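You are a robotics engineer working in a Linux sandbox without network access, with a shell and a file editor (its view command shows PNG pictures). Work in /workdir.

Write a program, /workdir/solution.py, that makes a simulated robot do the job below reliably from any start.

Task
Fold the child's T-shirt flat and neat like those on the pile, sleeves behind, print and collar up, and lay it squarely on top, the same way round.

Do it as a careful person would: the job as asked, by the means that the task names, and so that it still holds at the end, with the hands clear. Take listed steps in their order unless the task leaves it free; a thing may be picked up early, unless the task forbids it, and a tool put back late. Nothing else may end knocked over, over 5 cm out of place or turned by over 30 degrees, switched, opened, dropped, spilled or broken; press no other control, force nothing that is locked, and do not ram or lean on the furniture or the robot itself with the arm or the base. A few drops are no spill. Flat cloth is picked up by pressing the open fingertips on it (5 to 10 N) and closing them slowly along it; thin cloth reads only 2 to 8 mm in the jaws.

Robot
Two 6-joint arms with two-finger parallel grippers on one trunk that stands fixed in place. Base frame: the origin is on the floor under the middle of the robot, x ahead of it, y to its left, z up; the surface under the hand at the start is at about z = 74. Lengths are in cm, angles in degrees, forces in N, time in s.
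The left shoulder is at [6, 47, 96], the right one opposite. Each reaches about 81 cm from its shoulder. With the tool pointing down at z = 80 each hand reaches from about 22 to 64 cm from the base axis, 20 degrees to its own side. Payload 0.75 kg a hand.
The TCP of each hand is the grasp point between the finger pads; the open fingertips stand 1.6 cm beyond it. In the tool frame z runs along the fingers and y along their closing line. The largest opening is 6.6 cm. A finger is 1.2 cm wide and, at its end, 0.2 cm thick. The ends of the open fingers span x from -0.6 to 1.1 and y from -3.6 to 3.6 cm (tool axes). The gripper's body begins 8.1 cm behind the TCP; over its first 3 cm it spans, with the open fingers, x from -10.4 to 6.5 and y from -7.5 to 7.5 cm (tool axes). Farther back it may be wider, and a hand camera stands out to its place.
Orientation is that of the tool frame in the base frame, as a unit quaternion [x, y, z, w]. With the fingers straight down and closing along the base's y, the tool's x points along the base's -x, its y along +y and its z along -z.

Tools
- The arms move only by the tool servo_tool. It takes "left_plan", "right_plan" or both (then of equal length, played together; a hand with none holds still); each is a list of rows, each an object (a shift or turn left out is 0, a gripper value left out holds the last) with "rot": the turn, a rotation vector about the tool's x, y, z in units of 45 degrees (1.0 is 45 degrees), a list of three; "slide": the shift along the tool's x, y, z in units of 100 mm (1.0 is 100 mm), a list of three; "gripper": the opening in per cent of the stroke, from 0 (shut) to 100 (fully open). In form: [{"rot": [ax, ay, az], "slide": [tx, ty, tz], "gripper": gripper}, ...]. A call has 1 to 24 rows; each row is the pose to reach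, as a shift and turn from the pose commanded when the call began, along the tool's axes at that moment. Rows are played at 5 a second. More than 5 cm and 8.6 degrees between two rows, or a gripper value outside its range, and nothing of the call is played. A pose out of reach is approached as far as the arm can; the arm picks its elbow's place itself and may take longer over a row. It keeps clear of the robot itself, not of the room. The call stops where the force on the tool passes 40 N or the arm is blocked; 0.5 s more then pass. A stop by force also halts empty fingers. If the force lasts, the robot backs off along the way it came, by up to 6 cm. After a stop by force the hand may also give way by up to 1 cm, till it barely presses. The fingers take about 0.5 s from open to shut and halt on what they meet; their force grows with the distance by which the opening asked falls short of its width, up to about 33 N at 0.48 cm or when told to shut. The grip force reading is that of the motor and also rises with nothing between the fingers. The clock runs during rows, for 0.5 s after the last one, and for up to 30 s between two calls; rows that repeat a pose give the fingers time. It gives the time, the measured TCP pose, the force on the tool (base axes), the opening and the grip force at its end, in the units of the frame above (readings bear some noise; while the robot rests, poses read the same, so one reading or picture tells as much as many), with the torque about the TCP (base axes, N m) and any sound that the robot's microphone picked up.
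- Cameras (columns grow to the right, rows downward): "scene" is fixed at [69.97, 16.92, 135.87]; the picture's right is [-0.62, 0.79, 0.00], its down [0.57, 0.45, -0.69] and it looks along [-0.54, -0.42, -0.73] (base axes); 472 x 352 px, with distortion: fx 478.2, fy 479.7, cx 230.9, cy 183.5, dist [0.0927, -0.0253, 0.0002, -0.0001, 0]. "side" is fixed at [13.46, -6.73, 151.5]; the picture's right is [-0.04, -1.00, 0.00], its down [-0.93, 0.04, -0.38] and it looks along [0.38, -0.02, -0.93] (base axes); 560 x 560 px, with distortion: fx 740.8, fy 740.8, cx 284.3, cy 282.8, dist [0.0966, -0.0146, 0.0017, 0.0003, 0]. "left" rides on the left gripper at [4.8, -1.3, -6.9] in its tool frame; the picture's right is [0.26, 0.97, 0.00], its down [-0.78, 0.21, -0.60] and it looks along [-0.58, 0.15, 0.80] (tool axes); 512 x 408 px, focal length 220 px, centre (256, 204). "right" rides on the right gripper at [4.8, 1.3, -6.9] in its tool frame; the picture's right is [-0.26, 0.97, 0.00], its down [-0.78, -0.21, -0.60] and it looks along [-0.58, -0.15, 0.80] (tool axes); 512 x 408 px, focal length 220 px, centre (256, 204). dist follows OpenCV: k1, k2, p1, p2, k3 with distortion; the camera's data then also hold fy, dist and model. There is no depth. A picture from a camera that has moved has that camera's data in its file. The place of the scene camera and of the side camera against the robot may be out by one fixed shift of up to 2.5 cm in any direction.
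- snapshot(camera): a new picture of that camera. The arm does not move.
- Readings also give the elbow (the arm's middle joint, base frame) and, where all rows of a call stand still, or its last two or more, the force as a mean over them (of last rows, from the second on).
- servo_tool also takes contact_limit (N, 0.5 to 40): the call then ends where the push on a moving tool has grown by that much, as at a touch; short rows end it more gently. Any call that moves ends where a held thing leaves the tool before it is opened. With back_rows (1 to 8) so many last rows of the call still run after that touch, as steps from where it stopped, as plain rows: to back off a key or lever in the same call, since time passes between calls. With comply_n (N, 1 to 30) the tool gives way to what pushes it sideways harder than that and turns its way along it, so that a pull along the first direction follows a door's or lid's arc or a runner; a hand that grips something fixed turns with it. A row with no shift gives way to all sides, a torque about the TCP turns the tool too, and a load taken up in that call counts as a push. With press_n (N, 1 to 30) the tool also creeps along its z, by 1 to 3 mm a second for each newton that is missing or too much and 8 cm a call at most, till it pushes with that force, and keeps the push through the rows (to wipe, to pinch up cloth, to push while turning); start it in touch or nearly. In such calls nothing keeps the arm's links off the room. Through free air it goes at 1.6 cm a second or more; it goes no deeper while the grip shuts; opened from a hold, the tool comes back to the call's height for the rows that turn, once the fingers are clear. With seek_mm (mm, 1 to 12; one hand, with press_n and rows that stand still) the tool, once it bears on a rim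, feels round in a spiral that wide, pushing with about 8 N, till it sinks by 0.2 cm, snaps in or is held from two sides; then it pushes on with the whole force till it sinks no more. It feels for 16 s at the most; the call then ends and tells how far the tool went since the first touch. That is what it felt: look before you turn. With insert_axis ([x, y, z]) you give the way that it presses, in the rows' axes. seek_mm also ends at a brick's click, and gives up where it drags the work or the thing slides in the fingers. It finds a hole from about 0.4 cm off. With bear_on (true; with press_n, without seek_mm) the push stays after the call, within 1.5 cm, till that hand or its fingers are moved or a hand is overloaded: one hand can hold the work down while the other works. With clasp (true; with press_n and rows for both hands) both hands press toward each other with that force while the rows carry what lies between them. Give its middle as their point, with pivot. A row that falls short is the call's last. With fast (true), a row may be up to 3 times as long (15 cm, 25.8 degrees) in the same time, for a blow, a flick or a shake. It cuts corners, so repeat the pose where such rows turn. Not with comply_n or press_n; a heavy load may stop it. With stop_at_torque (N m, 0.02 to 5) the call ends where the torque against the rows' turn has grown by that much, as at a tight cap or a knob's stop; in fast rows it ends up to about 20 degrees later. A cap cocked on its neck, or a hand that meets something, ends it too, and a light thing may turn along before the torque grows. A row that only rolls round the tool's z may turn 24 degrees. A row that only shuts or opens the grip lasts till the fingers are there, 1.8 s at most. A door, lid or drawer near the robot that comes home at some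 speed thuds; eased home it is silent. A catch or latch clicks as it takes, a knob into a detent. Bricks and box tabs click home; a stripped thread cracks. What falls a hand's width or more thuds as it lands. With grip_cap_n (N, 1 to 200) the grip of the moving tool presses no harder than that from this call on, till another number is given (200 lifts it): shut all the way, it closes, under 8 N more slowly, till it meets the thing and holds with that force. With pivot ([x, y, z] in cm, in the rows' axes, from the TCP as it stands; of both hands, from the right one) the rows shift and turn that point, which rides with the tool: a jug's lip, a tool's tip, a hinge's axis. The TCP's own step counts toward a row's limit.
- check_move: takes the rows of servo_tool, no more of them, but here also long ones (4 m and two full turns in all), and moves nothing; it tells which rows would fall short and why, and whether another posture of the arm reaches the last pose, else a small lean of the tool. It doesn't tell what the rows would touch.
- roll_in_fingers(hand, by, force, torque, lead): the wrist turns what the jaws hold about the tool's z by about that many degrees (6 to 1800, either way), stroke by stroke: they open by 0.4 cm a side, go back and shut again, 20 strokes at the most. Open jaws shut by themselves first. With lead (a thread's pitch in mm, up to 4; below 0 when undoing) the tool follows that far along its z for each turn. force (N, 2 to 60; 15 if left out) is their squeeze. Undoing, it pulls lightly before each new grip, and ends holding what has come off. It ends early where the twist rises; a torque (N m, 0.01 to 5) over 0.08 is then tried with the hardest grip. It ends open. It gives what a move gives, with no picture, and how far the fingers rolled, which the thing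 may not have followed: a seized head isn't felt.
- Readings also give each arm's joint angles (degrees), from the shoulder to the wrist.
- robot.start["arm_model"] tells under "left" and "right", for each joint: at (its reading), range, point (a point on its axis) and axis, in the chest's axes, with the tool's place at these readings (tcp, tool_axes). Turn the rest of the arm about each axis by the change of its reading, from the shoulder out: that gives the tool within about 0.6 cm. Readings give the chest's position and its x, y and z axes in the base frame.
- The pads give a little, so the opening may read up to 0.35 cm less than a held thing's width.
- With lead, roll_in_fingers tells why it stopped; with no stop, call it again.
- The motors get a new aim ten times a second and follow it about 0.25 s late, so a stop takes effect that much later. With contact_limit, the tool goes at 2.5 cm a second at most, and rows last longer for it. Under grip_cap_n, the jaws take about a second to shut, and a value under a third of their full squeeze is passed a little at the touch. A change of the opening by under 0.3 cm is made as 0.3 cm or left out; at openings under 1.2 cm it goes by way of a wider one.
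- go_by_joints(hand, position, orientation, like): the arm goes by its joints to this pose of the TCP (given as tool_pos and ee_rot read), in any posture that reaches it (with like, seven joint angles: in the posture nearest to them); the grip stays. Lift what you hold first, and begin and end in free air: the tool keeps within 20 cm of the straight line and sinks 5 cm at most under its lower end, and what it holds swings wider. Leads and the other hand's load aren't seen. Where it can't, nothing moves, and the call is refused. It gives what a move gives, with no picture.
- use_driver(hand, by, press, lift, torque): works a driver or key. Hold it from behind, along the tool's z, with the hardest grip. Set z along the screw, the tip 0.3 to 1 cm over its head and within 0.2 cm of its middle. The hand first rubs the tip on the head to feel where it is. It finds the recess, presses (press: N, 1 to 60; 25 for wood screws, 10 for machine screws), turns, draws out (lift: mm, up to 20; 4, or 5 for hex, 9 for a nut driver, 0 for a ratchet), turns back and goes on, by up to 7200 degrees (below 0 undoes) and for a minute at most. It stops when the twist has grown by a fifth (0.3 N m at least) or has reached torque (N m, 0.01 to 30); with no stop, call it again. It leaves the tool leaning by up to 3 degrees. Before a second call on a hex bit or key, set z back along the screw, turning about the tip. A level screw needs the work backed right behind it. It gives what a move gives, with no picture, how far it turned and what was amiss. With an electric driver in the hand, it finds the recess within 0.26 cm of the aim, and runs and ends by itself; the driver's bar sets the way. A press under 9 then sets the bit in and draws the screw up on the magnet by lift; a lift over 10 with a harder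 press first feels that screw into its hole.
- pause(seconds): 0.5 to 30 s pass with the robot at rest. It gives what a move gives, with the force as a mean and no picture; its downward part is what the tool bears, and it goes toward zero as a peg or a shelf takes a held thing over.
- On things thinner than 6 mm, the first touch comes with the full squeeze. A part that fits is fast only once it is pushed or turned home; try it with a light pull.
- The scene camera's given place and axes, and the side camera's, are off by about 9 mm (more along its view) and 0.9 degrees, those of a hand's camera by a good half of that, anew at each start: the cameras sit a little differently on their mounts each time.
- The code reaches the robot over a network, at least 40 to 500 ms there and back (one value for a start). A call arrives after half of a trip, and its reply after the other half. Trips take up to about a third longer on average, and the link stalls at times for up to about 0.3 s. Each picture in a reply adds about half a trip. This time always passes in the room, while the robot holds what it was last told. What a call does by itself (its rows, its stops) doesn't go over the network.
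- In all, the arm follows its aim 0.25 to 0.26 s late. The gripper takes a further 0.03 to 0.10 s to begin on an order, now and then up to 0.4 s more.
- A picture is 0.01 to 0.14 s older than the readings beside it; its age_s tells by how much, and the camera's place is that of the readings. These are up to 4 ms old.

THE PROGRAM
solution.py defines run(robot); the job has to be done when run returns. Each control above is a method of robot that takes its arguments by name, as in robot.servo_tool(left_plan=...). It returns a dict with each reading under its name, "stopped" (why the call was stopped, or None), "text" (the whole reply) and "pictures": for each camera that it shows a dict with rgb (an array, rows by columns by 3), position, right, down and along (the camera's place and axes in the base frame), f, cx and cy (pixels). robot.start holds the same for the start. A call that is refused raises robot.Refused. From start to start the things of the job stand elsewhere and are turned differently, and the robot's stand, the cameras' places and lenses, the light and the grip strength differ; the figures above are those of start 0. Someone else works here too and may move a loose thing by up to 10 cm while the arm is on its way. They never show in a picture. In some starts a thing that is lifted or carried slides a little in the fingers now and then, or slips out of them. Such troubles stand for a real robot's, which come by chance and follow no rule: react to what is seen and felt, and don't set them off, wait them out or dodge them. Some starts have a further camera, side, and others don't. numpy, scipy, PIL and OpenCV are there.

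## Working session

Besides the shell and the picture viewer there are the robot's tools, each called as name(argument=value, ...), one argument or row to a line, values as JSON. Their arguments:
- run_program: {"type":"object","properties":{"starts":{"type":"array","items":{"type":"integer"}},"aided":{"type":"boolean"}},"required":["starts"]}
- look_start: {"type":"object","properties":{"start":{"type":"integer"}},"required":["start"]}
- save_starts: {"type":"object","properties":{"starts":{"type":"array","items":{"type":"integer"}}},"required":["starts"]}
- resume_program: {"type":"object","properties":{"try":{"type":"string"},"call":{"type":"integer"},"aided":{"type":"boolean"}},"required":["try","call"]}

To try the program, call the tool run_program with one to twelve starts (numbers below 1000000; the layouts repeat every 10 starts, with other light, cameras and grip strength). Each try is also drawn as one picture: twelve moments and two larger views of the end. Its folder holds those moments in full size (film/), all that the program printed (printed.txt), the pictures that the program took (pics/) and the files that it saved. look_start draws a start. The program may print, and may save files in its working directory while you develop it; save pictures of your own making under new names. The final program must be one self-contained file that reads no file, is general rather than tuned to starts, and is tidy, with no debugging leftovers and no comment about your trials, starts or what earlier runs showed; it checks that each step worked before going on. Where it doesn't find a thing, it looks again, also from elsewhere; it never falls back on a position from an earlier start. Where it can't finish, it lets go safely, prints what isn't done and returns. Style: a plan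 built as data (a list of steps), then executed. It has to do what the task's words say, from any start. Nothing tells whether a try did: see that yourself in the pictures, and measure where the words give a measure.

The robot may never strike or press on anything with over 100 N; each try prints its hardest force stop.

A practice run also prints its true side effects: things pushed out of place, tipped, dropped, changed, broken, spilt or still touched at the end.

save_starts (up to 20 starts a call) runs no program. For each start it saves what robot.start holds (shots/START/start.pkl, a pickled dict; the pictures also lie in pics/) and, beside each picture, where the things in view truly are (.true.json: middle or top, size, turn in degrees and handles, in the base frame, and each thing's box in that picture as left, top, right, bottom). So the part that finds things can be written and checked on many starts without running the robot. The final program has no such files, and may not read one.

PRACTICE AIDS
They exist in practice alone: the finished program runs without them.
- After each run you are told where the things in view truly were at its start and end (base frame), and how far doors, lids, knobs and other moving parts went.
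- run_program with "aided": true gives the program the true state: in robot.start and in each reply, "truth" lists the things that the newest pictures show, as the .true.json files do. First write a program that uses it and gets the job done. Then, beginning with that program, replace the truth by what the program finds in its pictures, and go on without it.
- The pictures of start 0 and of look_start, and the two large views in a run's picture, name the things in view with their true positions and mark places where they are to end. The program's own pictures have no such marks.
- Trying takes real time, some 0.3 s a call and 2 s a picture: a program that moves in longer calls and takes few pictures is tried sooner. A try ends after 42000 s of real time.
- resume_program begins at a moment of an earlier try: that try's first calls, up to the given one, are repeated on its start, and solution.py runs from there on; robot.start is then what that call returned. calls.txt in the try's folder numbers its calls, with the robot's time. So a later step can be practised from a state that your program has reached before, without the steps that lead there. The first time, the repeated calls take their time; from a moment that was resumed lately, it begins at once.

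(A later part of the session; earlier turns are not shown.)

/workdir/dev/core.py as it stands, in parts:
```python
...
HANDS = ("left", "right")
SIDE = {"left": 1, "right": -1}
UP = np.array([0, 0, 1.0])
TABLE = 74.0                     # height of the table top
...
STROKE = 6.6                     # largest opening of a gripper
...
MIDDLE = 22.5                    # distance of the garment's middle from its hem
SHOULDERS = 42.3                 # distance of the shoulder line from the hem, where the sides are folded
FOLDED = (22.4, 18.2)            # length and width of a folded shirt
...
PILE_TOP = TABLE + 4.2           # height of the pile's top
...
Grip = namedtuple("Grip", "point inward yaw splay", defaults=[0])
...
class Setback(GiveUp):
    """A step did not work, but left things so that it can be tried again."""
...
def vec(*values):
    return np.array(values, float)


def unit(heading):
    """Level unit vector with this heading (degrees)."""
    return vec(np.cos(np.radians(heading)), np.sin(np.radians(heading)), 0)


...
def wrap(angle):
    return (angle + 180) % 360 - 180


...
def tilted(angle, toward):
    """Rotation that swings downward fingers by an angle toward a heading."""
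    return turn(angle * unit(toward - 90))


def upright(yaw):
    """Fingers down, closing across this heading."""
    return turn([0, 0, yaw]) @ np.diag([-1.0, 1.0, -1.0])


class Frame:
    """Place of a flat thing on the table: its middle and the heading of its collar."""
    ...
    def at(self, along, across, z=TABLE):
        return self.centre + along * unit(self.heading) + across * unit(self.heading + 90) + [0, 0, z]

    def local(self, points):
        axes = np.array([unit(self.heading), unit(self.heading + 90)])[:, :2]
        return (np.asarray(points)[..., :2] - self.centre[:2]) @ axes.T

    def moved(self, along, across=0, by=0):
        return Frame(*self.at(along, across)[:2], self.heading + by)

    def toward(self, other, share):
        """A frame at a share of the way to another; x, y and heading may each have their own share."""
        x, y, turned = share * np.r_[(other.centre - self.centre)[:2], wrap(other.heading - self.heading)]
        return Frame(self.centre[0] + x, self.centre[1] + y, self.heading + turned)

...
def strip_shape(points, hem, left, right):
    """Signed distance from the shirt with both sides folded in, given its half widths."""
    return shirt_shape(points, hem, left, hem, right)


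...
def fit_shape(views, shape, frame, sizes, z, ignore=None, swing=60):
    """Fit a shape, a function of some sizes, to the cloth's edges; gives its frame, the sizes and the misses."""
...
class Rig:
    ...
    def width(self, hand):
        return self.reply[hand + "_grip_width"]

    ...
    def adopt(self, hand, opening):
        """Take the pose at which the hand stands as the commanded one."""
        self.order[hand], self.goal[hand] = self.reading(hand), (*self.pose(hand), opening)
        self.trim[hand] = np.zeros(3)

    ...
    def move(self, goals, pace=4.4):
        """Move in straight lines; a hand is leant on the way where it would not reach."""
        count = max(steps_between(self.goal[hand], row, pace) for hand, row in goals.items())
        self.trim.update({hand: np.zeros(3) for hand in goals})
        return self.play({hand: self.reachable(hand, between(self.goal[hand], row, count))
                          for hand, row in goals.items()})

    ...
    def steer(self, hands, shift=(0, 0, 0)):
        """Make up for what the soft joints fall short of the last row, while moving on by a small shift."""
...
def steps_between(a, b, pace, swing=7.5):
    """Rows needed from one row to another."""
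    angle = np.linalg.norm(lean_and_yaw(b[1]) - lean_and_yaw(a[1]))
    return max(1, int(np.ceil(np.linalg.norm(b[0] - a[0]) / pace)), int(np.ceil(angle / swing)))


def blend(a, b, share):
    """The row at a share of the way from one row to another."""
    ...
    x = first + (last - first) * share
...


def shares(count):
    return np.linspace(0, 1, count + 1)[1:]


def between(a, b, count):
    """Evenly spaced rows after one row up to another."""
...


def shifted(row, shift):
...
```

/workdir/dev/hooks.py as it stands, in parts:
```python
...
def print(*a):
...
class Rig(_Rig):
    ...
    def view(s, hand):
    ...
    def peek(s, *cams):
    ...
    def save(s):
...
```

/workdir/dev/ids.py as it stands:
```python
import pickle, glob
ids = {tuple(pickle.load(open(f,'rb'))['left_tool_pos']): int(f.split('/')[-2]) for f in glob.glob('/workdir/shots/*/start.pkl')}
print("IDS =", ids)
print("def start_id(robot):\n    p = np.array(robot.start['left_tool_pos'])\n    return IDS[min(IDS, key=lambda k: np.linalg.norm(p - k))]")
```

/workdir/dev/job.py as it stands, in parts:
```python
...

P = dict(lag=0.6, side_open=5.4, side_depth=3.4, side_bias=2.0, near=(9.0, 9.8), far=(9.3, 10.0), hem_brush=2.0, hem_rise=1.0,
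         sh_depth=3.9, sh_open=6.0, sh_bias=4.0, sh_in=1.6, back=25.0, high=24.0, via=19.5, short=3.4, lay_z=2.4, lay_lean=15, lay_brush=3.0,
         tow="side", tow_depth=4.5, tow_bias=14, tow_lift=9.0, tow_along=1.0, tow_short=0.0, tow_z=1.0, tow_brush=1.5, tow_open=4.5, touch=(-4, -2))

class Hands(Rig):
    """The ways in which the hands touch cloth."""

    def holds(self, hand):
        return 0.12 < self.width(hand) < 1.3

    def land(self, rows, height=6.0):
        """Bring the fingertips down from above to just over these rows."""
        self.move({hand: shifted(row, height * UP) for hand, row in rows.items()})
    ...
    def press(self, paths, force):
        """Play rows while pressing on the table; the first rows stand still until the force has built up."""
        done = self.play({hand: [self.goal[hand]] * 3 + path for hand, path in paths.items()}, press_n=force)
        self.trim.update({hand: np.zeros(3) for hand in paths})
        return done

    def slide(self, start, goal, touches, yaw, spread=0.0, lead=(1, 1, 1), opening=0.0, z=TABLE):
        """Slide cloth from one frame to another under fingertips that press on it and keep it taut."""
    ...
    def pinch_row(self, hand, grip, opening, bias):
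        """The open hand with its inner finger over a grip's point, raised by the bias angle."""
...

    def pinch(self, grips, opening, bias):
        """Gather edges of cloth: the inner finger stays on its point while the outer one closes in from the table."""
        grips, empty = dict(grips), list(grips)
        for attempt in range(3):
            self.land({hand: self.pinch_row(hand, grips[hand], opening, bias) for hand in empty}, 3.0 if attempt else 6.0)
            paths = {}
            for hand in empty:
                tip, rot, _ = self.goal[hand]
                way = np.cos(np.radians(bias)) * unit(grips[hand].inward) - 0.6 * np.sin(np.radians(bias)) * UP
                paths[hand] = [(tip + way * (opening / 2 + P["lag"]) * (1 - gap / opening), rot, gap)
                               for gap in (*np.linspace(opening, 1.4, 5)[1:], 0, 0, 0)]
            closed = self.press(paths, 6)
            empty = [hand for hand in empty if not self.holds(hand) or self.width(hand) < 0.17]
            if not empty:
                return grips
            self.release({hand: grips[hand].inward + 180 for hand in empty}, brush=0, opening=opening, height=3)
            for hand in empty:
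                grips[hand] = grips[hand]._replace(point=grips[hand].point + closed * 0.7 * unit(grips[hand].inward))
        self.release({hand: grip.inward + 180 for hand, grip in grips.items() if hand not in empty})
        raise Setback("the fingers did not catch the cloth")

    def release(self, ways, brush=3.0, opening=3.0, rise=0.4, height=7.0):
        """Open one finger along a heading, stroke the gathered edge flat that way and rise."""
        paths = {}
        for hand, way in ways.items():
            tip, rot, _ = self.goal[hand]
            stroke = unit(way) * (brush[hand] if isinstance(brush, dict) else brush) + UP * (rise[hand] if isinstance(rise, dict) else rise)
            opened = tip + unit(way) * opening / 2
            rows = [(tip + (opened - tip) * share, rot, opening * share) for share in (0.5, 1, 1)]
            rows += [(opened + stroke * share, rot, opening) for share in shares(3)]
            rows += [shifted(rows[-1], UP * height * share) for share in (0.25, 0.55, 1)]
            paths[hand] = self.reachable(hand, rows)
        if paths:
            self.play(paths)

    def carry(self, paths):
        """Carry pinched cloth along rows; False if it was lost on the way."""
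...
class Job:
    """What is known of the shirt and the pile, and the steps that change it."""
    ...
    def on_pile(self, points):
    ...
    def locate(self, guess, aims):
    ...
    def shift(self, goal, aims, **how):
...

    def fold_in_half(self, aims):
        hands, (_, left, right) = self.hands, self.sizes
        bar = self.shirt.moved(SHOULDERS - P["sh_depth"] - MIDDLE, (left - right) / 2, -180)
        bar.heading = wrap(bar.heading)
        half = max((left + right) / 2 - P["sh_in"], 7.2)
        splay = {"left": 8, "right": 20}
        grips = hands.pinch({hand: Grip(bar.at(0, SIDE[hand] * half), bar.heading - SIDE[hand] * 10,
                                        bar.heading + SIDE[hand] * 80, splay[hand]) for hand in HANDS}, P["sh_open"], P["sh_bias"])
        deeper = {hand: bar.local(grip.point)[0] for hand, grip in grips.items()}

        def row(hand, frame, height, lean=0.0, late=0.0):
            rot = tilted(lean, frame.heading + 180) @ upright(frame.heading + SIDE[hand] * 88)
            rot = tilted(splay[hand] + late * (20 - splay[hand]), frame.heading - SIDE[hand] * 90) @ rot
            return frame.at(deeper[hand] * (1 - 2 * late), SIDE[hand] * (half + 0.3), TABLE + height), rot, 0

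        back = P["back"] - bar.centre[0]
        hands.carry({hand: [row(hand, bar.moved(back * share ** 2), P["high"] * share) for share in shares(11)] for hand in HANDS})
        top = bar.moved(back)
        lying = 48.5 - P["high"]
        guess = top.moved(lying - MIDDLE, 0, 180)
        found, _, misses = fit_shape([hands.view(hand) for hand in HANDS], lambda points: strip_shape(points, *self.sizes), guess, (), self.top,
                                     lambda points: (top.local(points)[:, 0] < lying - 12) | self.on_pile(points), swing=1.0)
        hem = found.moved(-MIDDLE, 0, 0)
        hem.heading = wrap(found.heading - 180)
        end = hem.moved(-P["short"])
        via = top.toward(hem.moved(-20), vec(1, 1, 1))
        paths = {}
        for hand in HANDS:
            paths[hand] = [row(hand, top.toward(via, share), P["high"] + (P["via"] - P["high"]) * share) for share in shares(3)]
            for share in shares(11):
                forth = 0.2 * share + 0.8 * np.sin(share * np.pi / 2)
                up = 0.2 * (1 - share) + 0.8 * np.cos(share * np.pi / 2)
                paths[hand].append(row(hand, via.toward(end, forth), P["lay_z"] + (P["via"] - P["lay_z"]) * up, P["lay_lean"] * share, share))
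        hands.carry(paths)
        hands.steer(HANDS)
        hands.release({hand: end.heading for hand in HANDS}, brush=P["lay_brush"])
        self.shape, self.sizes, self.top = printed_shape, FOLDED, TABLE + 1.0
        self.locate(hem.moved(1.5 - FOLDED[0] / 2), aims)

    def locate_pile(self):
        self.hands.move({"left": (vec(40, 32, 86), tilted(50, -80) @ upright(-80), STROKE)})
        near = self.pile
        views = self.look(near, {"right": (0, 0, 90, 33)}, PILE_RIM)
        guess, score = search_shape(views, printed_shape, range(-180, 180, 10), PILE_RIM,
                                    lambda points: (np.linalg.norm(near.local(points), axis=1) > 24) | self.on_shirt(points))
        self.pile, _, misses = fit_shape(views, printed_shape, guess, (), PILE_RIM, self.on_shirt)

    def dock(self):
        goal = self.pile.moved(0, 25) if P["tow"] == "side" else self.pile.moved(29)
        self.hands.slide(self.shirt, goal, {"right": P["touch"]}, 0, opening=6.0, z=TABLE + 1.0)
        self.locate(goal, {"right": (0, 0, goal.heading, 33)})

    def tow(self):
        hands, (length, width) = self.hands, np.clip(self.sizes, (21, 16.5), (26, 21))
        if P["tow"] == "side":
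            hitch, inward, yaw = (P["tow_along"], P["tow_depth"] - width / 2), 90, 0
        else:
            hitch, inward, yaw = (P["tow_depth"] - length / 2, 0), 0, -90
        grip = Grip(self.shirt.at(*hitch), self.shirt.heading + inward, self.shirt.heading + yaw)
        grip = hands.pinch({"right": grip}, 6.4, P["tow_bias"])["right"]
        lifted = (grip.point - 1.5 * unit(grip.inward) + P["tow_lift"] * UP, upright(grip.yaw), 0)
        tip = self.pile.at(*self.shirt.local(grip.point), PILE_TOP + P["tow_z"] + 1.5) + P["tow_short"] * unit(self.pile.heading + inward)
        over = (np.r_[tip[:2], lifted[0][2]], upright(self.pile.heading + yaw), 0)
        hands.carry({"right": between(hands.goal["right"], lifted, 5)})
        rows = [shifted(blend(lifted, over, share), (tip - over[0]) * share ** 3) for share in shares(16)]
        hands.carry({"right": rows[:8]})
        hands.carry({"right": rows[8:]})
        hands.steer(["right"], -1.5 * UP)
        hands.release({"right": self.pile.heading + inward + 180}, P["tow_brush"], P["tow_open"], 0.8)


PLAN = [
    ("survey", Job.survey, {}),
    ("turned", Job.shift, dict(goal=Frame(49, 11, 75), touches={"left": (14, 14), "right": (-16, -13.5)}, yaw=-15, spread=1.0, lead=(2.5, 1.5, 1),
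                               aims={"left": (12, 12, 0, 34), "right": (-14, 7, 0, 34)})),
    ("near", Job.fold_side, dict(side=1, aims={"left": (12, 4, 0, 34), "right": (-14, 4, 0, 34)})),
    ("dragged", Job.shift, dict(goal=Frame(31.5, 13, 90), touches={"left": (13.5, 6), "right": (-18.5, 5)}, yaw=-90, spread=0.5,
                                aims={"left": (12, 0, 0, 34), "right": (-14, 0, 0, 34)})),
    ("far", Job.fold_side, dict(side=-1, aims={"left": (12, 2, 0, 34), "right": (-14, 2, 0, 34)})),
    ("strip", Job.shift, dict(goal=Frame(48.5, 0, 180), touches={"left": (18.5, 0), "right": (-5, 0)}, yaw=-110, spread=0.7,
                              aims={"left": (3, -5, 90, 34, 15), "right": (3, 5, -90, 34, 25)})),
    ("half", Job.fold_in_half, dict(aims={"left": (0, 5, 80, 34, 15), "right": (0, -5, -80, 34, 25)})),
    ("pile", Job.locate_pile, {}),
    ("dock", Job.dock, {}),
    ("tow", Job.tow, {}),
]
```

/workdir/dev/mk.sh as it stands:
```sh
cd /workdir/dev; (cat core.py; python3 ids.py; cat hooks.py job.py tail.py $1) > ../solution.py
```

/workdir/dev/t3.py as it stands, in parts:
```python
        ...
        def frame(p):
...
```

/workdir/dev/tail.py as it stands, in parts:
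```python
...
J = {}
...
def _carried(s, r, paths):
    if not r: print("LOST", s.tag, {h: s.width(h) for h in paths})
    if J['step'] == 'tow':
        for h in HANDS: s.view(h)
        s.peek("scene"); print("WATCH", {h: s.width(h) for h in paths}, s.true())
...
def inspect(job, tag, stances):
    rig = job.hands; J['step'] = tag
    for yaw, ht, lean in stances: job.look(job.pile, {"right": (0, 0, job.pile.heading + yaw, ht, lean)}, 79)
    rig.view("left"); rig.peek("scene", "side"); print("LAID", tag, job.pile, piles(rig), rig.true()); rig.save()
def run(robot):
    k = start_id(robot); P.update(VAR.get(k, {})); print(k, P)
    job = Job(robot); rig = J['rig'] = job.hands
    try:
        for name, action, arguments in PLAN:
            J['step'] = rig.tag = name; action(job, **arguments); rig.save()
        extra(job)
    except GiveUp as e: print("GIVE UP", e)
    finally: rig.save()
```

View /workdir/v/a.png

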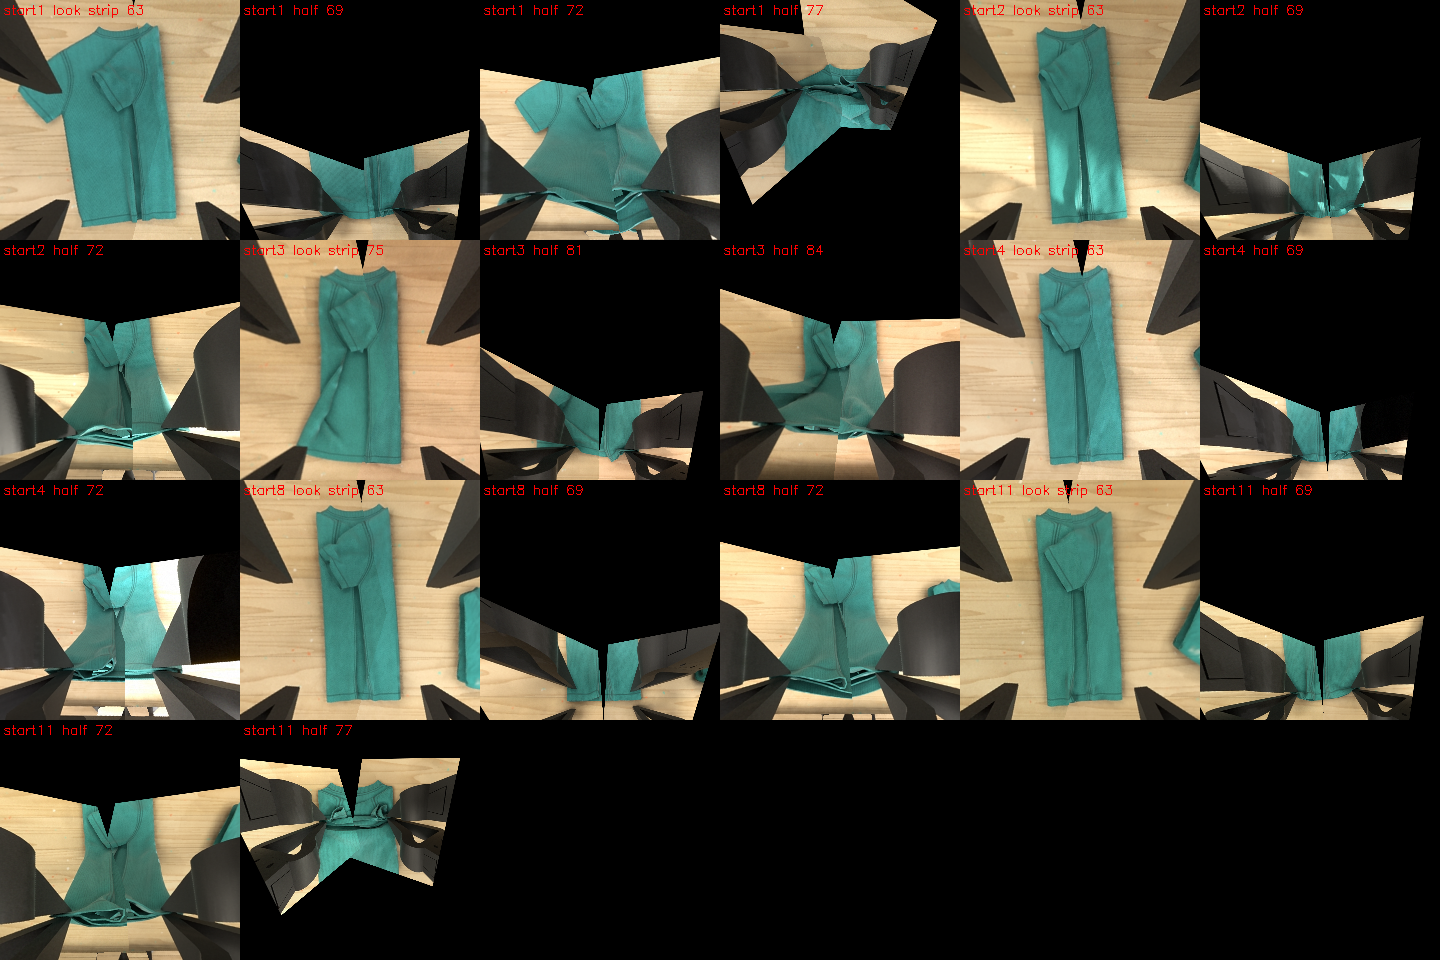

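```bash
cd /workdir/dev; cp job.py job9.py; python3 - <<'E'
s = open('job.py').read()
i, j = s.index('P = dict('), s.index('class Hands')
s = s[:i] + '''P = dict(lag=0.6, pre=0.4, side_open=5.4, side_depth=3.2, side_bias=2.0, near=(10.1, 11.6), far=(10.0, 10.4), hem_brush=2.0, hem_rise=1.0,
         half="A", sh_depth=3.0, sh_open=5.4, sh_bias=3.0, sh_in=1.8, sh_left=None, back=25.0, high=26.0, via=19.5, short=3.2, lay_z=2.4, lay_lean=12, lay_brush=3.0, round=0.7, sway=0.0,
         mode="tow", page=False, tow_depth=4.0, tow_bias=12, tow_lift=13.0, tow_along=0.5, tow_short=-1.0, tow_z=1.0, tow_brush=1.5, tow_open=4.5, touch=(-4, -2), over=2.0, tround=0.6)


''' + s[j:]
i, j = s.index('    def pinch(self'), s.index('    def release(self')
s = s[:i] + '''    def close_on(self, grips, bias):
        """Shut the pressing fingers slowly, each hand moving so that its inner finger stays where it is."""
        paths = {}
        for hand, grip in grips.items():
            tip, rot, opening = self.goal[hand]
            way = np.cos(np.radians(bias)) * unit(grip.inward) - 0.6 * np.sin(np.radians(bias)) * UP
            paths[hand] = [(tip + way * ((opening - gap) / 2 + P["pre"] + (P["lag"] - P["pre"]) * (1 - gap / opening)), rot, gap)
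                           for gap in (*np.linspace(opening, min(opening, 1.4), 8), 0, 0, 0)]
        return self.press(paths, 6)

    def pinch(self, grips, opening, bias):
        """Gather edges of cloth: the inner finger presses on it while the outer one closes in from the table."""
        self.land({hand: self.pinch_row(hand, grip, opening, bias) for hand, grip in grips.items()})
        for _ in range(3):
            if self.close_on(grips, bias):
                break
            for hand in grips:
                self.adopt(hand, 0 if self.holds(hand) else self.width(hand))
        if not all(self.holds(hand) and self.width(hand) > 0.16 for hand in grips):
            self.release({hand: grip.inward + 180 for hand, grip in grips.items()}, brush=1.5)
            raise Setback("the fingers did not catch the cloth")
        return grips

''' + s[j:]
s = s.replace("{hand: [self.goal[hand]] * 3 + path for", "{hand: [self.goal[hand]] * 2 + path for")
i, j = s.index('    def fold_in_half('), s.index('    def locate_pile(')
s = s[:i] + '''    def fold_in_half(self, aims):
        hands, (hem, left, right) = self.hands, self.sizes
        A = P["half"] == "A"
        if A:
            bar, half = self.shirt.moved(P["sh_depth"] - MIDDLE), max(hem - P["sh_in"], 7.2)
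        else:
            bar = self.shirt.moved(SHOULDERS - P["sh_depth"] - MIDDLE, (left - right) / 2, -180)
            bar.heading = wrap(bar.heading)
            half = max((left + right) / 2 - P["sh_in"], 7.2)
        across = {"left": P["sh_left"] or half, "right": -half}
        splay = {"left": 12, "right": 28} if P["sh_left"] else {"left": 8, "right": 20}
        hands.pinch({hand: Grip(bar.at(0, across[hand]), bar.heading - SIDE[hand] * 10,
                                bar.heading + SIDE[hand] * 80, splay[hand]) for hand in HANDS}, P["sh_open"], P["sh_bias"])

        def row(hand, frame, height, lean=0.0, late=0.0):
            rot = tilted(lean, frame.heading + 180) @ upright(frame.heading + SIDE[hand] * 88)
            rot = tilted(splay[hand] + late * (splay["right"] - splay[hand]), frame.heading - SIDE[hand] * 90) @ rot
            return frame.at(0, across[hand] + SIDE[hand] * 0.3, TABLE + height), rot, 0

        back = P["back"] - bar.centre[0]
        hands.carry({hand: [row(hand, bar.moved(back * share ** 2), P["high"] * share) for share in shares(11)] for hand in HANDS})
        top = bar.moved(back)
        lying = (51.3 if A else 47.3) - P["high"]
        guess = top.moved(lying - SHOULDERS + MIDDLE) if A else top.moved(lying - MIDDLE, 0, 180)
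        found, _, misses = fit_shape([hands.view(hand) for hand in HANDS], lambda points: strip_shape(points, *self.sizes), guess, (), self.top,
                                     lambda points: (top.local(points)[:, 0] < lying - 10) | self.on_pile(points), swing=1.0)
        far = found.moved(SHOULDERS - MIDDLE, (left - right) / 2) if A else found.moved(-MIDDLE, 0, -180)
        far.heading = wrap(far.heading)
        end, via = far.moved(-P["short"]), far.moved(-20)
        paths, m = {}, P["round"]
        for hand in HANDS:
            paths[hand] = [row(hand, top.toward(via, share).moved(0, -P["sway"] * share), P["high"] + (P["via"] - P["high"]) * share) for share in shares(3)]
            for share in shares(11):
                forth = (1 - m) * share + m * np.sin(share * np.pi / 2)
                up = (1 - m) * (1 - share) + m * np.cos(share * np.pi / 2)
                paths[hand].append(row(hand, via.toward(end, forth).moved(0, -P["sway"] * up), P["lay_z"] + (P["via"] - P["lay_z"]) * up, P["lay_lean"] * share, share))
        hands.carry(paths)
        hands.steer(HANDS)
        hands.release({hand: end.heading for hand in HANDS}, brush=P["lay_brush"])
        self.shape, self.sizes, self.top = packet_shape if A else printed_shape, FOLDED, TABLE + 1.2
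        self.locate(far.moved(2.6 - FOLDED[0] / 2), aims)

    def lay_over(self, start, goal, rise, yaw, roundness):
        """Rows of the right hand from above a start down to a goal."""
        rows = []
        for share in shares(10):
            forth = (1 - roundness) * share + roundness * np.sin(share * np.pi / 2)
            up = (1 - roundness) * (1 - share) + roundness * np.cos(share * np.pi / 2)
            rows.append((start + (goal - start) * forth + rise * up * UP, upright(yaw), 0))
        return rows

    def turn_over(self):
        if not P["page"]:
            return
        hands, shirt, (length, width) = self.hands, self.shirt, np.clip(self.sizes, (21, 16.5), (26, 21))
        free = width - P["tow_depth"]
        hands.pinch({"right": Grip(shirt.at(P["tow_along"], P["tow_depth"] - width / 2), shirt.heading + 90, shirt.heading)}, 6.4, P["tow_bias"])
        goal = shirt.moved(0, -1)
        start, end = goal.at(P["tow_along"], -width / 2 - 1, TABLE + 2.0), goal.at(P["tow_along"], width / 2 - P["tow_depth"] + 1, TABLE + 2.0)
        hands.carry({"right": between(hands.goal["right"], (start + (free - 1) * UP, upright(shirt.heading), 0), 7)})
        hands.carry({"right": self.lay_over(start, end, free - 1, shirt.heading, P["tround"])})
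        hands.steer(["right"], -0.8 * UP)
        hands.release({"right": shirt.heading + 90}, 2.5, P["tow_open"], 0.8)
        self.shape = printed_shape
        self.locate(goal, {"right": (0, 0, goal.heading + 90, 33)})

''' + s[j:]
i, j = s.index('    def dock('), s.index('PLAN = [')
s = s[:i] + '''    def dock(self):
        if P["mode"] != "tow":
            return
        goal = self.pile.moved(0, 25)
        self.hands.slide(self.shirt, goal, {"right": P["touch"]}, 0, opening=6.0, z=TABLE + 1.0)
        self.locate(goal, {"right": (-2.5, 0, goal.heading, 36)})

    def tow(self):
        hands, (length, width) = self.hands, np.clip(self.sizes, (21, 16.5), (26, 21))
        spine = P["mode"] == "spine"
        if spine:
            hitch, inward, yaw = (P["tow_depth"] - length / 2, 0), 0, -90
        else:
            hitch, inward, yaw = (P["tow_along"], P["tow_depth"] - width / 2), 90, 0
        grip = Grip(self.shirt.at(*hitch), self.shirt.heading + inward, self.shirt.heading + yaw)
        hands.pinch({"right": grip}, 6.4, P["tow_bias"])
        if P["mode"] == "tow":
            lifted = (grip.point - 1.5 * unit(grip.inward) + P["tow_lift"] * UP, upright(grip.yaw), 0)
            tip = self.pile.at(*hitch, PILE_TOP + P["tow_z"] + 1.5) + P["tow_short"] * unit(self.pile.heading + inward)
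            over = (np.r_[tip[:2], lifted[0][2]], upright(self.pile.heading + yaw), 0)
            hands.carry({"right": between(hands.goal["right"], lifted, 6)})
            rows = [shifted(blend(lifted, over, share), (tip - over[0]) * share ** 4) for share in shares(16)]
            hands.carry({"right": rows[:9]})
            hands.carry({"right": rows[9:]})
            way = self.pile.heading + inward + 180
        else:
            free = (length if spine else width) - P["tow_depth"]
            way = self.pile.heading + (180 if spine else 90)
            last_yaw = self.pile.heading + ((90 if P["half"] == "A" else -90) if spine else 0)
            end = self.pile.at(hitch[0], -hitch[1], PILE_TOP + P["tow_z"] + 1.5) - P["tow_short"] * unit(way)
            start = end - (free + P["over"] - P["tow_short"]) * unit(way)
            high = PILE_TOP + free + 4
            lifted = (np.r_[(grip.point + 5 * unit(grip.inward))[:2], high], upright(grip.yaw), 0)
            hands.carry({"right": between(hands.goal["right"], lifted, 9)})
            above = (np.r_[start[:2], high], upright(last_yaw), 0)
            count = max(12, steps_between(lifted, above, 3.0, 5.5))
            hands.carry({"right": [blend(lifted, above, (1 - np.cos(angle)) / 2) for angle in np.pi * shares(count)]})
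            rise = PILE_TOP + free - P["over"] / 2 - end[2]
            hands.carry({"right": between(above, (start + rise * UP, above[1], 0), 3) + self.lay_over(start, end, rise, last_yaw, P["tround"])})
        hands.steer(["right"], -1.5 * UP)
        hands.release({"right": way}, P["tow_brush"], P["tow_open"], 0.8)

    def make_strip(self):
        if P["half"] == "A":
            self.shift(Frame(49.5, 1, 0), touches={"left": (8, 0), "right": (-19, 0)}, yaw=-45, spread=0.7, lead=(1.5, 1, 1),
                       aims={"left": (-3, 5, 90, 34, 15), "right": (-3, -5, -90, 34, 25)})
        else:
            self.shift(Frame(47.5, -1, 180), touches={"left": (18.5, 0), "right": (-7, 0)}, yaw=-110, spread=0.7,
                       aims={"left": (3, -5, 90, 34, 15), "right": (3, 5, -90, 34, 25)})


''' + s[j:]
i, j = s.index('    ("strip"'), s.index('    ("half"')
s = s[:i] + '    ("strip", Job.make_strip, {}),\n' + s[j:]
s = s.replace('    ("dock"', '    ("page", Job.turn_over, {}),\n    ("dock"')
s = s.replace('touches={"left": (13.5, 6), "right": (-18.5, 5)}', 'touches={"left": (13.5, 5.5), "right": (-18.5, 5.5)}')
open('job.py', 'w').write(s)
t = open('tail.py').read()
t = t.replace("if J['step'] == 'tow':", "if J['step'] in ('tow', 'page'):")
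t = t.replace("J['step'] = rig.tag = name; action(job, **arguments); rig.save()", """J['step'] = rig.tag = name
            try: action(job, **arguments)
            except Setback as e:
                print("SETBACK", e)
                job.locate(job.shirt, {"left": (10, 0, 0, 34), "right": (-10, 0, 0, 34)} if name in ('near', 'far') else {"right": (-5, 0, 90, 36)}); action(job, **arguments)
            rig.save()""")
t = t.replace("""    rig.view("left"); rig.peek("scene", "side")""", """    rig.peek("scene", "side")""")
open('tail.py', 'w').write(t)
E
cat > v10.py <<'E'
B = dict(half="B", sh_depth=3.9, sh_open=6.0, high=24.0, short=3.4)
VAR = {11: dict(B, round=0.2, via=18.5, tow_lift=13), 12: dict(B, sh_left=5.5, round=0.4, tow_lift=15, tow_along=0, pre=0), 15: dict(B, sway=4, round=0.3, tow_lift=12, tow_along=-0.7, pre=0.8, lag=0.8),
       13: dict(page=True), 14: dict(page=True, tow_depth=5, tround=0.3, sh_depth=2.5, short=2.6, pre=0.8, lag=0.8), 18: dict(page=True, tow_depth=3.3, tround=0.9, tow_bias=8, round=0.9, hem_brush=1, hem_rise=1.5),
       1: dict(mode="side", over=1), 4: dict(mode="side", over=4, tow_depth=4.8, lay_lean=0, pre=0), 5: dict(mode="side", over=2.5, tround=0.2, tow_depth=3.3, sh_bias=6),
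       6: dict(mode="spine", tow_short=0, over=2), 9: dict(mode="spine", tow_short=0, over=4, tround=0.2, round=0.4), 0: dict(B, mode="spine", tow_short=0, over=3, round=0.0, sh_in=2.3)}
def extra(job):
    inspect(job, 'laid', ((90, 33, 0), (0, 33, 0), (90, 14, 45)))
E
sh mk.sh v10.py; time python3 fake.py 11 12 15 13 14 18 1 4 5 6 9 0
```

```text
start 11
   JOINT laid look right [ 35. -36.  92.] [ 21. -20.   0. 151.  -5.   8. -30.]
  time 160 []
start 12
   JOINT laid look right [ 34. -36.  91.] [ 23. -22.   0. 154.  -8.   7. -37.]
  time 159 []
start 15
   JOINT laid look right [ 43. -54.  91.] [-10.  -6.   0. 137.  -7.  10. -65.]
  time 161 []
start 13
   JOINT laid look right [ 32. -42.  91.] [ 13. -29.   0. 160. -12.   8. -46.]
  time 180 []
start 14
   JOINT laid look right [ 41. -36.  90.] [ 18.  -7.   0. 141. -10.   8. -77.]
  time 180 []
start 18
   JOINT laid look right [ 33. -32.  91.] [ 29. -19.   0. 152. -13.   5. -41.]
  time 180 []
start 1
   JOINT laid look right [ 35. -36.  92.] [ 21. -20.   0. 151.  -5.   7. -30.]
  time 152 []
start 4
   JOINT laid look right [ 41. -36.  90.] [ 19.  -7.   0. 141. -10.   7. -77.]
  time 152 []
start 5
   JOINT laid look right [ 43. -54.  91.] [-10.  -6.   0. 137.  -7.  10. -65.]
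  time 153 []
start 6
   JOINT laid look right [ 32. -50.  89.] [ -6. -27.   0. 160. -16.   8. -88.]
  time 160 []
start 9
   JOINT laid look right [ 32. -37.  91.] [ 22. -26.   0. 156. -10.  12. -64.]
  time 160 []
start 0
   JOINT laid look right [ 34. -45.  90.] [  5. -23.   0. 156. -13.   9. -76.]
  time 157 []
real	0m40.933s
user	0m37.635s
sys	0m3.155s
```

```bash
cd /workdir/dev; python3 - <<'E'
s = open('v10.py').read()
s = s[:s.index('def extra')] + '''def extra(job):
    inspect(job, 'laid', ((0, 33, 0), (90, 33, 0)))
    rig = job.hands; c = job.pile.centre; rig.tag = 'profile'
    rig.move({"left": (vec(c[0] - 2, max(c[1] + 17, -15), 84), tilted(62, -85) @ upright(-85), STROKE)}); rig.view("left")
'''
open('v10.py', 'w').write(s)
E
sh mk.sh v10.py; time python3 fake.py 11 12 15 13 14 18 1 4 5 6 9 0
```

```text
start 11
  time 158 []
start 12
  time 157 []
start 15
  time 156 ['GIVE UP the left arm cannot reach [ 49. -15.  84.]\n']
start 13
  time 178 []
start 14
  time 178 []
start 18
  time 177 []
start 1
  time 150 []
start 4
  time 150 []
start 5
  time 149 ['GIVE UP the left arm cannot reach [ 49. -15.  84.]\n']
start 6
  time 161 []
start 9
  time 161 []
start 0
  time 154 []
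real	0m40.843s
user	0m37.470s
sys	0m3.366s
```

```bash
cd /workdir/dev; sed -i 's/max(c\[1\] + 17, -15)/max(c[1] + 17, -14 + max(0, c[0] - 44))/' v10.py; sh mk.sh v10.py; python3 fake.py 5 4
```

```text
start 5
  time 151 []
start 4
  time 149 []
```

run_program(
  starts=[11,12,15,13,14,18,1,4,5,6,9,0],
  aided=true,
)

```text
start 11: the program ran to its end; ended at 181 s after 119 calls; force stops 0; side effects: none; picture: runs/010_start11/film.png
truly, at the start (base frame, cm): teal class t-shirt middle [42.3, 14.7, 74.2], its own corners (two of the hem, then the upper outer ends) [[19.4, -2.3, 74.2], [18.9, 31.0, 74.2], [53.3, 40.1, 74.2], [54.2, -10.3, 74.3]], the middle of its top edge [62.6, 15.0, 74.2], 100% lying open; folded class t-shirt middle [45.2, -32.6, 77.1], turned -118.0 degrees; folded class t-shirt middle [46.1, -32.3, 75.0], turned -121.0 degrees
truly, at the end (base frame, cm): teal class t-shirt middle [43.3, -32.5, 79.5], its own corners (two of the hem, then the upper outer ends) [[51.9, -33.4, 79.1], [49.4, -40.4, 79.1], [47.9, -39.0, 78.9], [48.4, -28.0, 79.0]], the middle of its top edge [52.8, -37.2, 78.3], 29% lying open; folded class t-shirt middle [45.1, -32.9, 77.1], turned -117.0 degrees; folded class t-shirt middle [46.1, -32.3, 75.0], turned -121.0 degrees

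start 12: the program ran to its end; ended at 185 s after 119 calls; force stops 0; side effects: none; picture: runs/010_start12/film.png
truly, at the start (base frame, cm): teal class t-shirt middle [48.4, 10.5, 74.2], its own corners (two of the hem, then the upper outer ends) [[26.3, -7.4, 74.2], [24.3, 25.8, 74.2], [58.4, 36.4, 74.3], [61.3, -14.0, 74.3]], the middle of its top edge [68.7, 11.7, 74.2], 100% lying open; folded class t-shirt middle [43.3, -32.3, 77.1], turned -106.0 degrees; folded class t-shirt middle [44.3, -32.2, 75.0], turned -109.0 degrees
truly, at the end (base frame, cm): teal class t-shirt middle [41.5, -31.7, 79.4], its own corners (two of the hem, then the upper outer ends) [[51.0, -31.7, 79.2], [48.0, -38.3, 79.0], [45.4, -28.1, 79.9], [46.8, -29.3, 79.0]], the middle of its top edge [52.1, -34.9, 78.3], 27% lying open; folded class t-shirt middle [43.3, -32.3, 77.1], turned -106.0 degrees; folded class t-shirt middle [44.3, -32.2, 75.0], turned -109.0 degrees

start 15: the program ran to its end; ended at 183 s after 119 calls; force stops 0; side effects: none; picture: runs/010_start15/film.png
truly, at the start (base frame, cm): teal class t-shirt middle [43.8, -12.1, 74.2], its own corners (two of the hem, then the upper outer ends) [[22.1, -30.6, 74.2], [19.4, 2.5, 74.2], [53.2, 13.9, 74.3], [57.3, -36.4, 74.3]], the middle of its top edge [64.0, -10.5, 74.2], 100% lying open; folded class t-shirt middle [51.1, -56.3, 77.1], turned -106.0 degrees; folded class t-shirt middle [52.1, -56.2, 75.0], turned -108.0 degrees
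truly, at the end (base frame, cm): teal class t-shirt middle [49.4, -56.1, 79.5], its own corners (two of the hem, then the upper outer ends) [[58.3, -54.3, 79.1], [56.0, -61.1, 79.6], [52.8, -54.3, 80.6], [54.9, -51.5, 79.1]], the middle of its top edge [59.9, -60.1, 78.3], 29% lying open; folded class t-shirt middle [51.1, -57.3, 77.1], turned -102.0 degrees; folded class t-shirt middle [52.1, -56.3, 75.0], turned -108.0 degrees

start 13: the program ran to its end; ended at 198 s after 137 calls; force stops 0; side effects: none; picture: runs/010_start13/film.png
truly, at the start (base frame, cm): teal class t-shirt middle [45.1, 9.2, 74.2], its own corners (two of the hem, then the upper outer ends) [[24.0, -10.0, 74.2], [20.2, 23.1, 74.2], [53.7, 35.5, 74.3], [59.3, -14.6, 74.3]], the middle of its top edge [65.3, 11.4, 74.2], 100% lying open; folded class t-shirt middle [41.5, -40.5, 77.1], turned -104.0 degrees; folded class t-shirt middle [42.5, -40.6, 75.0], turned -107.0 degrees
truly, at the end (base frame, cm): teal class t-shirt middle [40.3, -40.6, 79.4], its own corners (two of the hem, then the upper outer ends) [[51.8, -36.2, 79.2], [48.3, -49.2, 79.8], [43.3, -38.8, 79.3], [40.7, -47.1, 79.1]], the middle of its top edge [50.0, -45.2, 78.9], 28% lying open; folded class t-shirt middle [41.5, -40.5, 77.1], turned -104.0 degrees; folded class t-shirt middle [42.5, -40.6, 75.0], turned -107.0 degrees

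start 14: the program ran to its end; ended at 211 s after 137 calls; force stops 0; side effects: none; picture: runs/010_start14/film.png
truly, at the start (base frame, cm): teal class t-shirt middle [47.2, 14.1, 74.2], its own corners (two of the hem, then the upper outer ends) [[27.6, -6.6, 74.2], [21.3, 26.1, 74.2], [53.7, 41.1, 74.3], [63.2, -8.5, 74.3]], the middle of its top edge [67.1, 18.0, 74.2], 100% lying open; folded class t-shirt middle [48.2, -34.6, 77.1], turned -62.0 degrees; folded class t-shirt middle [48.8, -34.2, 75.0], turned -65.0 degrees
truly, at the end (base frame, cm): teal class t-shirt middle [47.4, -35.3, 79.6], its own corners (two of the hem, then the upper outer ends) [[53.2, -27.6, 79.2], [58.7, -37.6, 79.5], [49.1, -31.6, 79.4], [52.0, -40.3, 80.0]], the middle of its top edge [58.5, -32.5, 78.3], 28% lying open; folded class t-shirt middle [48.8, -34.2, 75.0], turned -65.0 degrees; folded class t-shirt middle [48.2, -34.6, 77.1], turned -62.0 degrees

start 18: the program ran to its end; ended at 222 s after 137 calls; force stops 0; side effects: none; picture: runs/010_start18/film.png
truly, at the start (base frame, cm): teal class t-shirt middle [48.7, 9.5, 74.2], its own corners (two of the hem, then the upper outer ends) [[22.2, -1.1, 74.2], [30.2, 31.2, 74.2], [65.9, 31.2, 74.3], [53.8, -17.8, 74.3]], the middle of its top edge [68.4, 4.6, 74.2], 100% lying open; folded class t-shirt middle [42.3, -28.4, 77.1], turned -91.0 degrees; folded class t-shirt middle [43.3, -28.3, 75.0], turned -94.0 degrees
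truly, at the end (base frame, cm): teal class t-shirt middle [40.1, -23.3, 78.5], its own corners (two of the hem, then the upper outer ends) [[39.8, -5.6, 76.0], [51.7, -11.9, 75.3], [44.6, -26.9, 78.7], [45.7, -18.0, 77.5]], the middle of its top edge [50.3, -31.9, 78.3], 37% lying open; folded class t-shirt middle [42.3, -28.5, 77.1], turned -91.0 degrees; folded class t-shirt middle [43.3, -28.3, 75.0], turned -94.0 degrees

start 1: the program ran to its end; ended at 172 s after 112 calls; force stops 0; side effects: none; picture: runs/010_start1/film.png
truly, at the start (base frame, cm): teal class t-shirt middle [42.3, 14.7, 74.2], its own corners (two of the hem, then the upper outer ends) [[19.4, -2.3, 74.2], [18.9, 31.0, 74.2], [53.3, 40.1, 74.2], [54.2, -10.3, 74.3]], the middle of its top edge [62.6, 15.0, 74.2], 100% lying open; folded class t-shirt middle [45.2, -32.6, 77.1], turned -118.0 degrees; folded class t-shirt middle [46.1, -32.3, 75.0], turned -121.0 degrees
truly, at the end (base frame, cm): teal class t-shirt middle [44.2, -30.0, 80.1], its own corners (two of the hem, then the upper outer ends) [[54.4, -33.0, 78.8], [50.1, -34.7, 78.3], [41.8, -34.2, 79.8], [42.0, -33.7, 80.8]], the middle of its top edge [52.1, -37.1, 78.4], 23% lying open; folded class t-shirt middle [45.2, -32.6, 77.1], turned -118.0 degrees; folded class t-shirt middle [46.1, -32.3, 75.0], turned -121.0 degrees

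start 4: the program ran to its end; ended at 168 s after 112 calls; force stops 0; side effects: none; picture: runs/010_start4/film.png
truly, at the start (base frame, cm): teal class t-shirt middle [47.2, 14.1, 74.2], its own corners (two of the hem, then the upper outer ends) [[27.6, -6.6, 74.2], [21.3, 26.1, 74.2], [53.7, 41.1, 74.3], [63.2, -8.5, 74.3]], the middle of its top edge [67.1, 18.0, 74.2], 100% lying open; folded class t-shirt middle [48.2, -34.6, 77.1], turned -62.0 degrees; folded class t-shirt middle [48.8, -34.2, 75.0], turned -65.0 degrees
truly, at the end (base frame, cm): teal class t-shirt middle [47.1, -34.3, 79.8], its own corners (two of the hem, then the upper outer ends) [[54.3, -27.0, 79.0], [55.0, -35.8, 78.3], [47.7, -30.2, 79.4], [51.6, -38.5, 80.5]], the middle of its top edge [56.9, -29.3, 79.0], 27% lying open; folded class t-shirt middle [48.8, -34.2, 75.0], turned -65.0 degrees; folded class t-shirt middle [48.2, -34.6, 77.1], turned -62.0 degrees

start 5: the program ran to its end; ended at 160 s after 112 calls; force stops 0; side effects: none; picture: runs/010_start5/film.png
truly, at the start (base frame, cm): teal class t-shirt middle [43.8, -12.1, 74.2], its own corners (two of the hem, then the upper outer ends) [[22.1, -30.6, 74.2], [19.4, 2.5, 74.2], [53.2, 13.9, 74.3], [57.3, -36.4, 74.3]], the middle of its top edge [64.0, -10.5, 74.2], 100% lying open
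truly, at the end (base frame, cm): teal class t-shirt middle [49.7, -54.9, 79.8], its own corners (two of the hem, then the upper outer ends) [[61.0, -54.4, 78.9], [56.0, -58.7, 78.3], [49.2, -62.5, 80.2], [48.8, -60.5, 81.3]], the middle of its top edge [60.5, -57.7, 78.5], 26% lying open; folded class t-shirt middle [51.1, -56.3, 77.1], turned -106.0 degrees; folded class t-shirt middle [52.1, -56.2, 75.0], turned -108.0 degrees

start 6: the program ran to its end; ended at 187 s after 113 calls; force stops 0; side effects: none; picture: runs/010_start6/film.png
truly, at the start (base frame, cm): teal class t-shirt middle [46.0, -8.2, 74.2], its own corners (two of the hem, then the upper outer ends) [[23.5, -25.7, 74.2], [22.3, 7.6, 74.2], [56.6, 17.5, 74.3], [58.4, -33.0, 74.3]], the middle of its top edge [66.3, -7.4, 74.2], 100% lying open; folded class t-shirt middle [38.8, -52.4, 77.1], turned -70.0 degrees; folded class t-shirt middle [39.6, -51.4, 75.0], turned -73.0 degrees
truly, at the end (base frame, cm): teal class t-shirt middle [40.5, -51.1, 79.9], its own corners (two of the hem, then the upper outer ends) [[47.6, -42.9, 77.4], [51.8, -59.3, 78.0], [44.2, -47.4, 80.5], [44.6, -56.3, 79.2]], the middle of its top edge [47.9, -51.2, 78.5], 26% lying open; folded class t-shirt middle [38.8, -52.4, 77.1], turned -70.0 degrees; folded class t-shirt middle [39.6, -51.4, 75.0], turned -73.0 degrees

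start 9: the program ran to its end; ended at 189 s after 113 calls; force stops 0; side effects: none; picture: runs/010_start9/film.png
truly, at the start (base frame, cm): teal class t-shirt middle [43.3, 3.6, 74.2], its own corners (two of the hem, then the upper outer ends) [[20.5, -13.4, 74.2], [19.9, 19.9, 74.2], [54.4, 29.0, 74.3], [55.2, -21.4, 74.3]], the middle of its top edge [63.6, 4.0, 74.2], 100% lying open; folded class t-shirt middle [39.6, -35.3, 77.1], turned -72.0 degrees; folded class t-shirt middle [40.5, -34.2, 75.0], turned -75.0 degrees
truly, at the end (base frame, cm): teal class t-shirt middle [39.7, -35.1, 79.7], its own corners (two of the hem, then the upper outer ends) [[47.6, -30.0, 79.3], [51.5, -40.3, 79.4], [42.6, -29.2, 80.2], [45.1, -39.6, 79.0]], the middle of its top edge [49.6, -31.7, 78.3], 27% lying open; folded class t-shirt middle [39.6, -35.3, 77.1], turned -72.0 degrees; folded class t-shirt middle [40.5, -34.2, 75.0], turned -75.0 degrees

start 0: the program ran to its end; ended at 171 s after 113 calls; force stops 0; side effects: none; picture: runs/010_start0/film.png
truly, at the start (base frame, cm): teal class t-shirt middle [42.6, -0.9, 74.2], its own corners (two of the hem, then the upper outer ends) [[20.0, -18.2, 74.2], [19.0, 15.1, 74.2], [53.3, 24.7, 74.3], [54.8, -25.8, 74.3]], the middle of its top edge [62.9, -0.3, 74.2], 100% lying open; folded class t-shirt middle [41.8, -45.9, 77.1], turned -74.0 degrees; folded class t-shirt middle [42.8, -44.7, 75.0], turned -77.0 degrees
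truly, at the end (base frame, cm): teal class t-shirt middle [43.3, -45.2, 79.5], its own corners (two of the hem, then the upper outer ends) [[53.2, -38.1, 78.8], [51.0, -44.6, 79.1], [44.5, -41.8, 81.4], [50.2, -33.9, 74.4]], the middle of its top edge [52.4, -44.0, 80.0], 28% lying open; folded class t-shirt middle [41.8, -45.9, 77.1], turned -74.0 degrees; folded class t-shirt middle [42.8, -44.7, 75.0], turned -77.0 degrees
```

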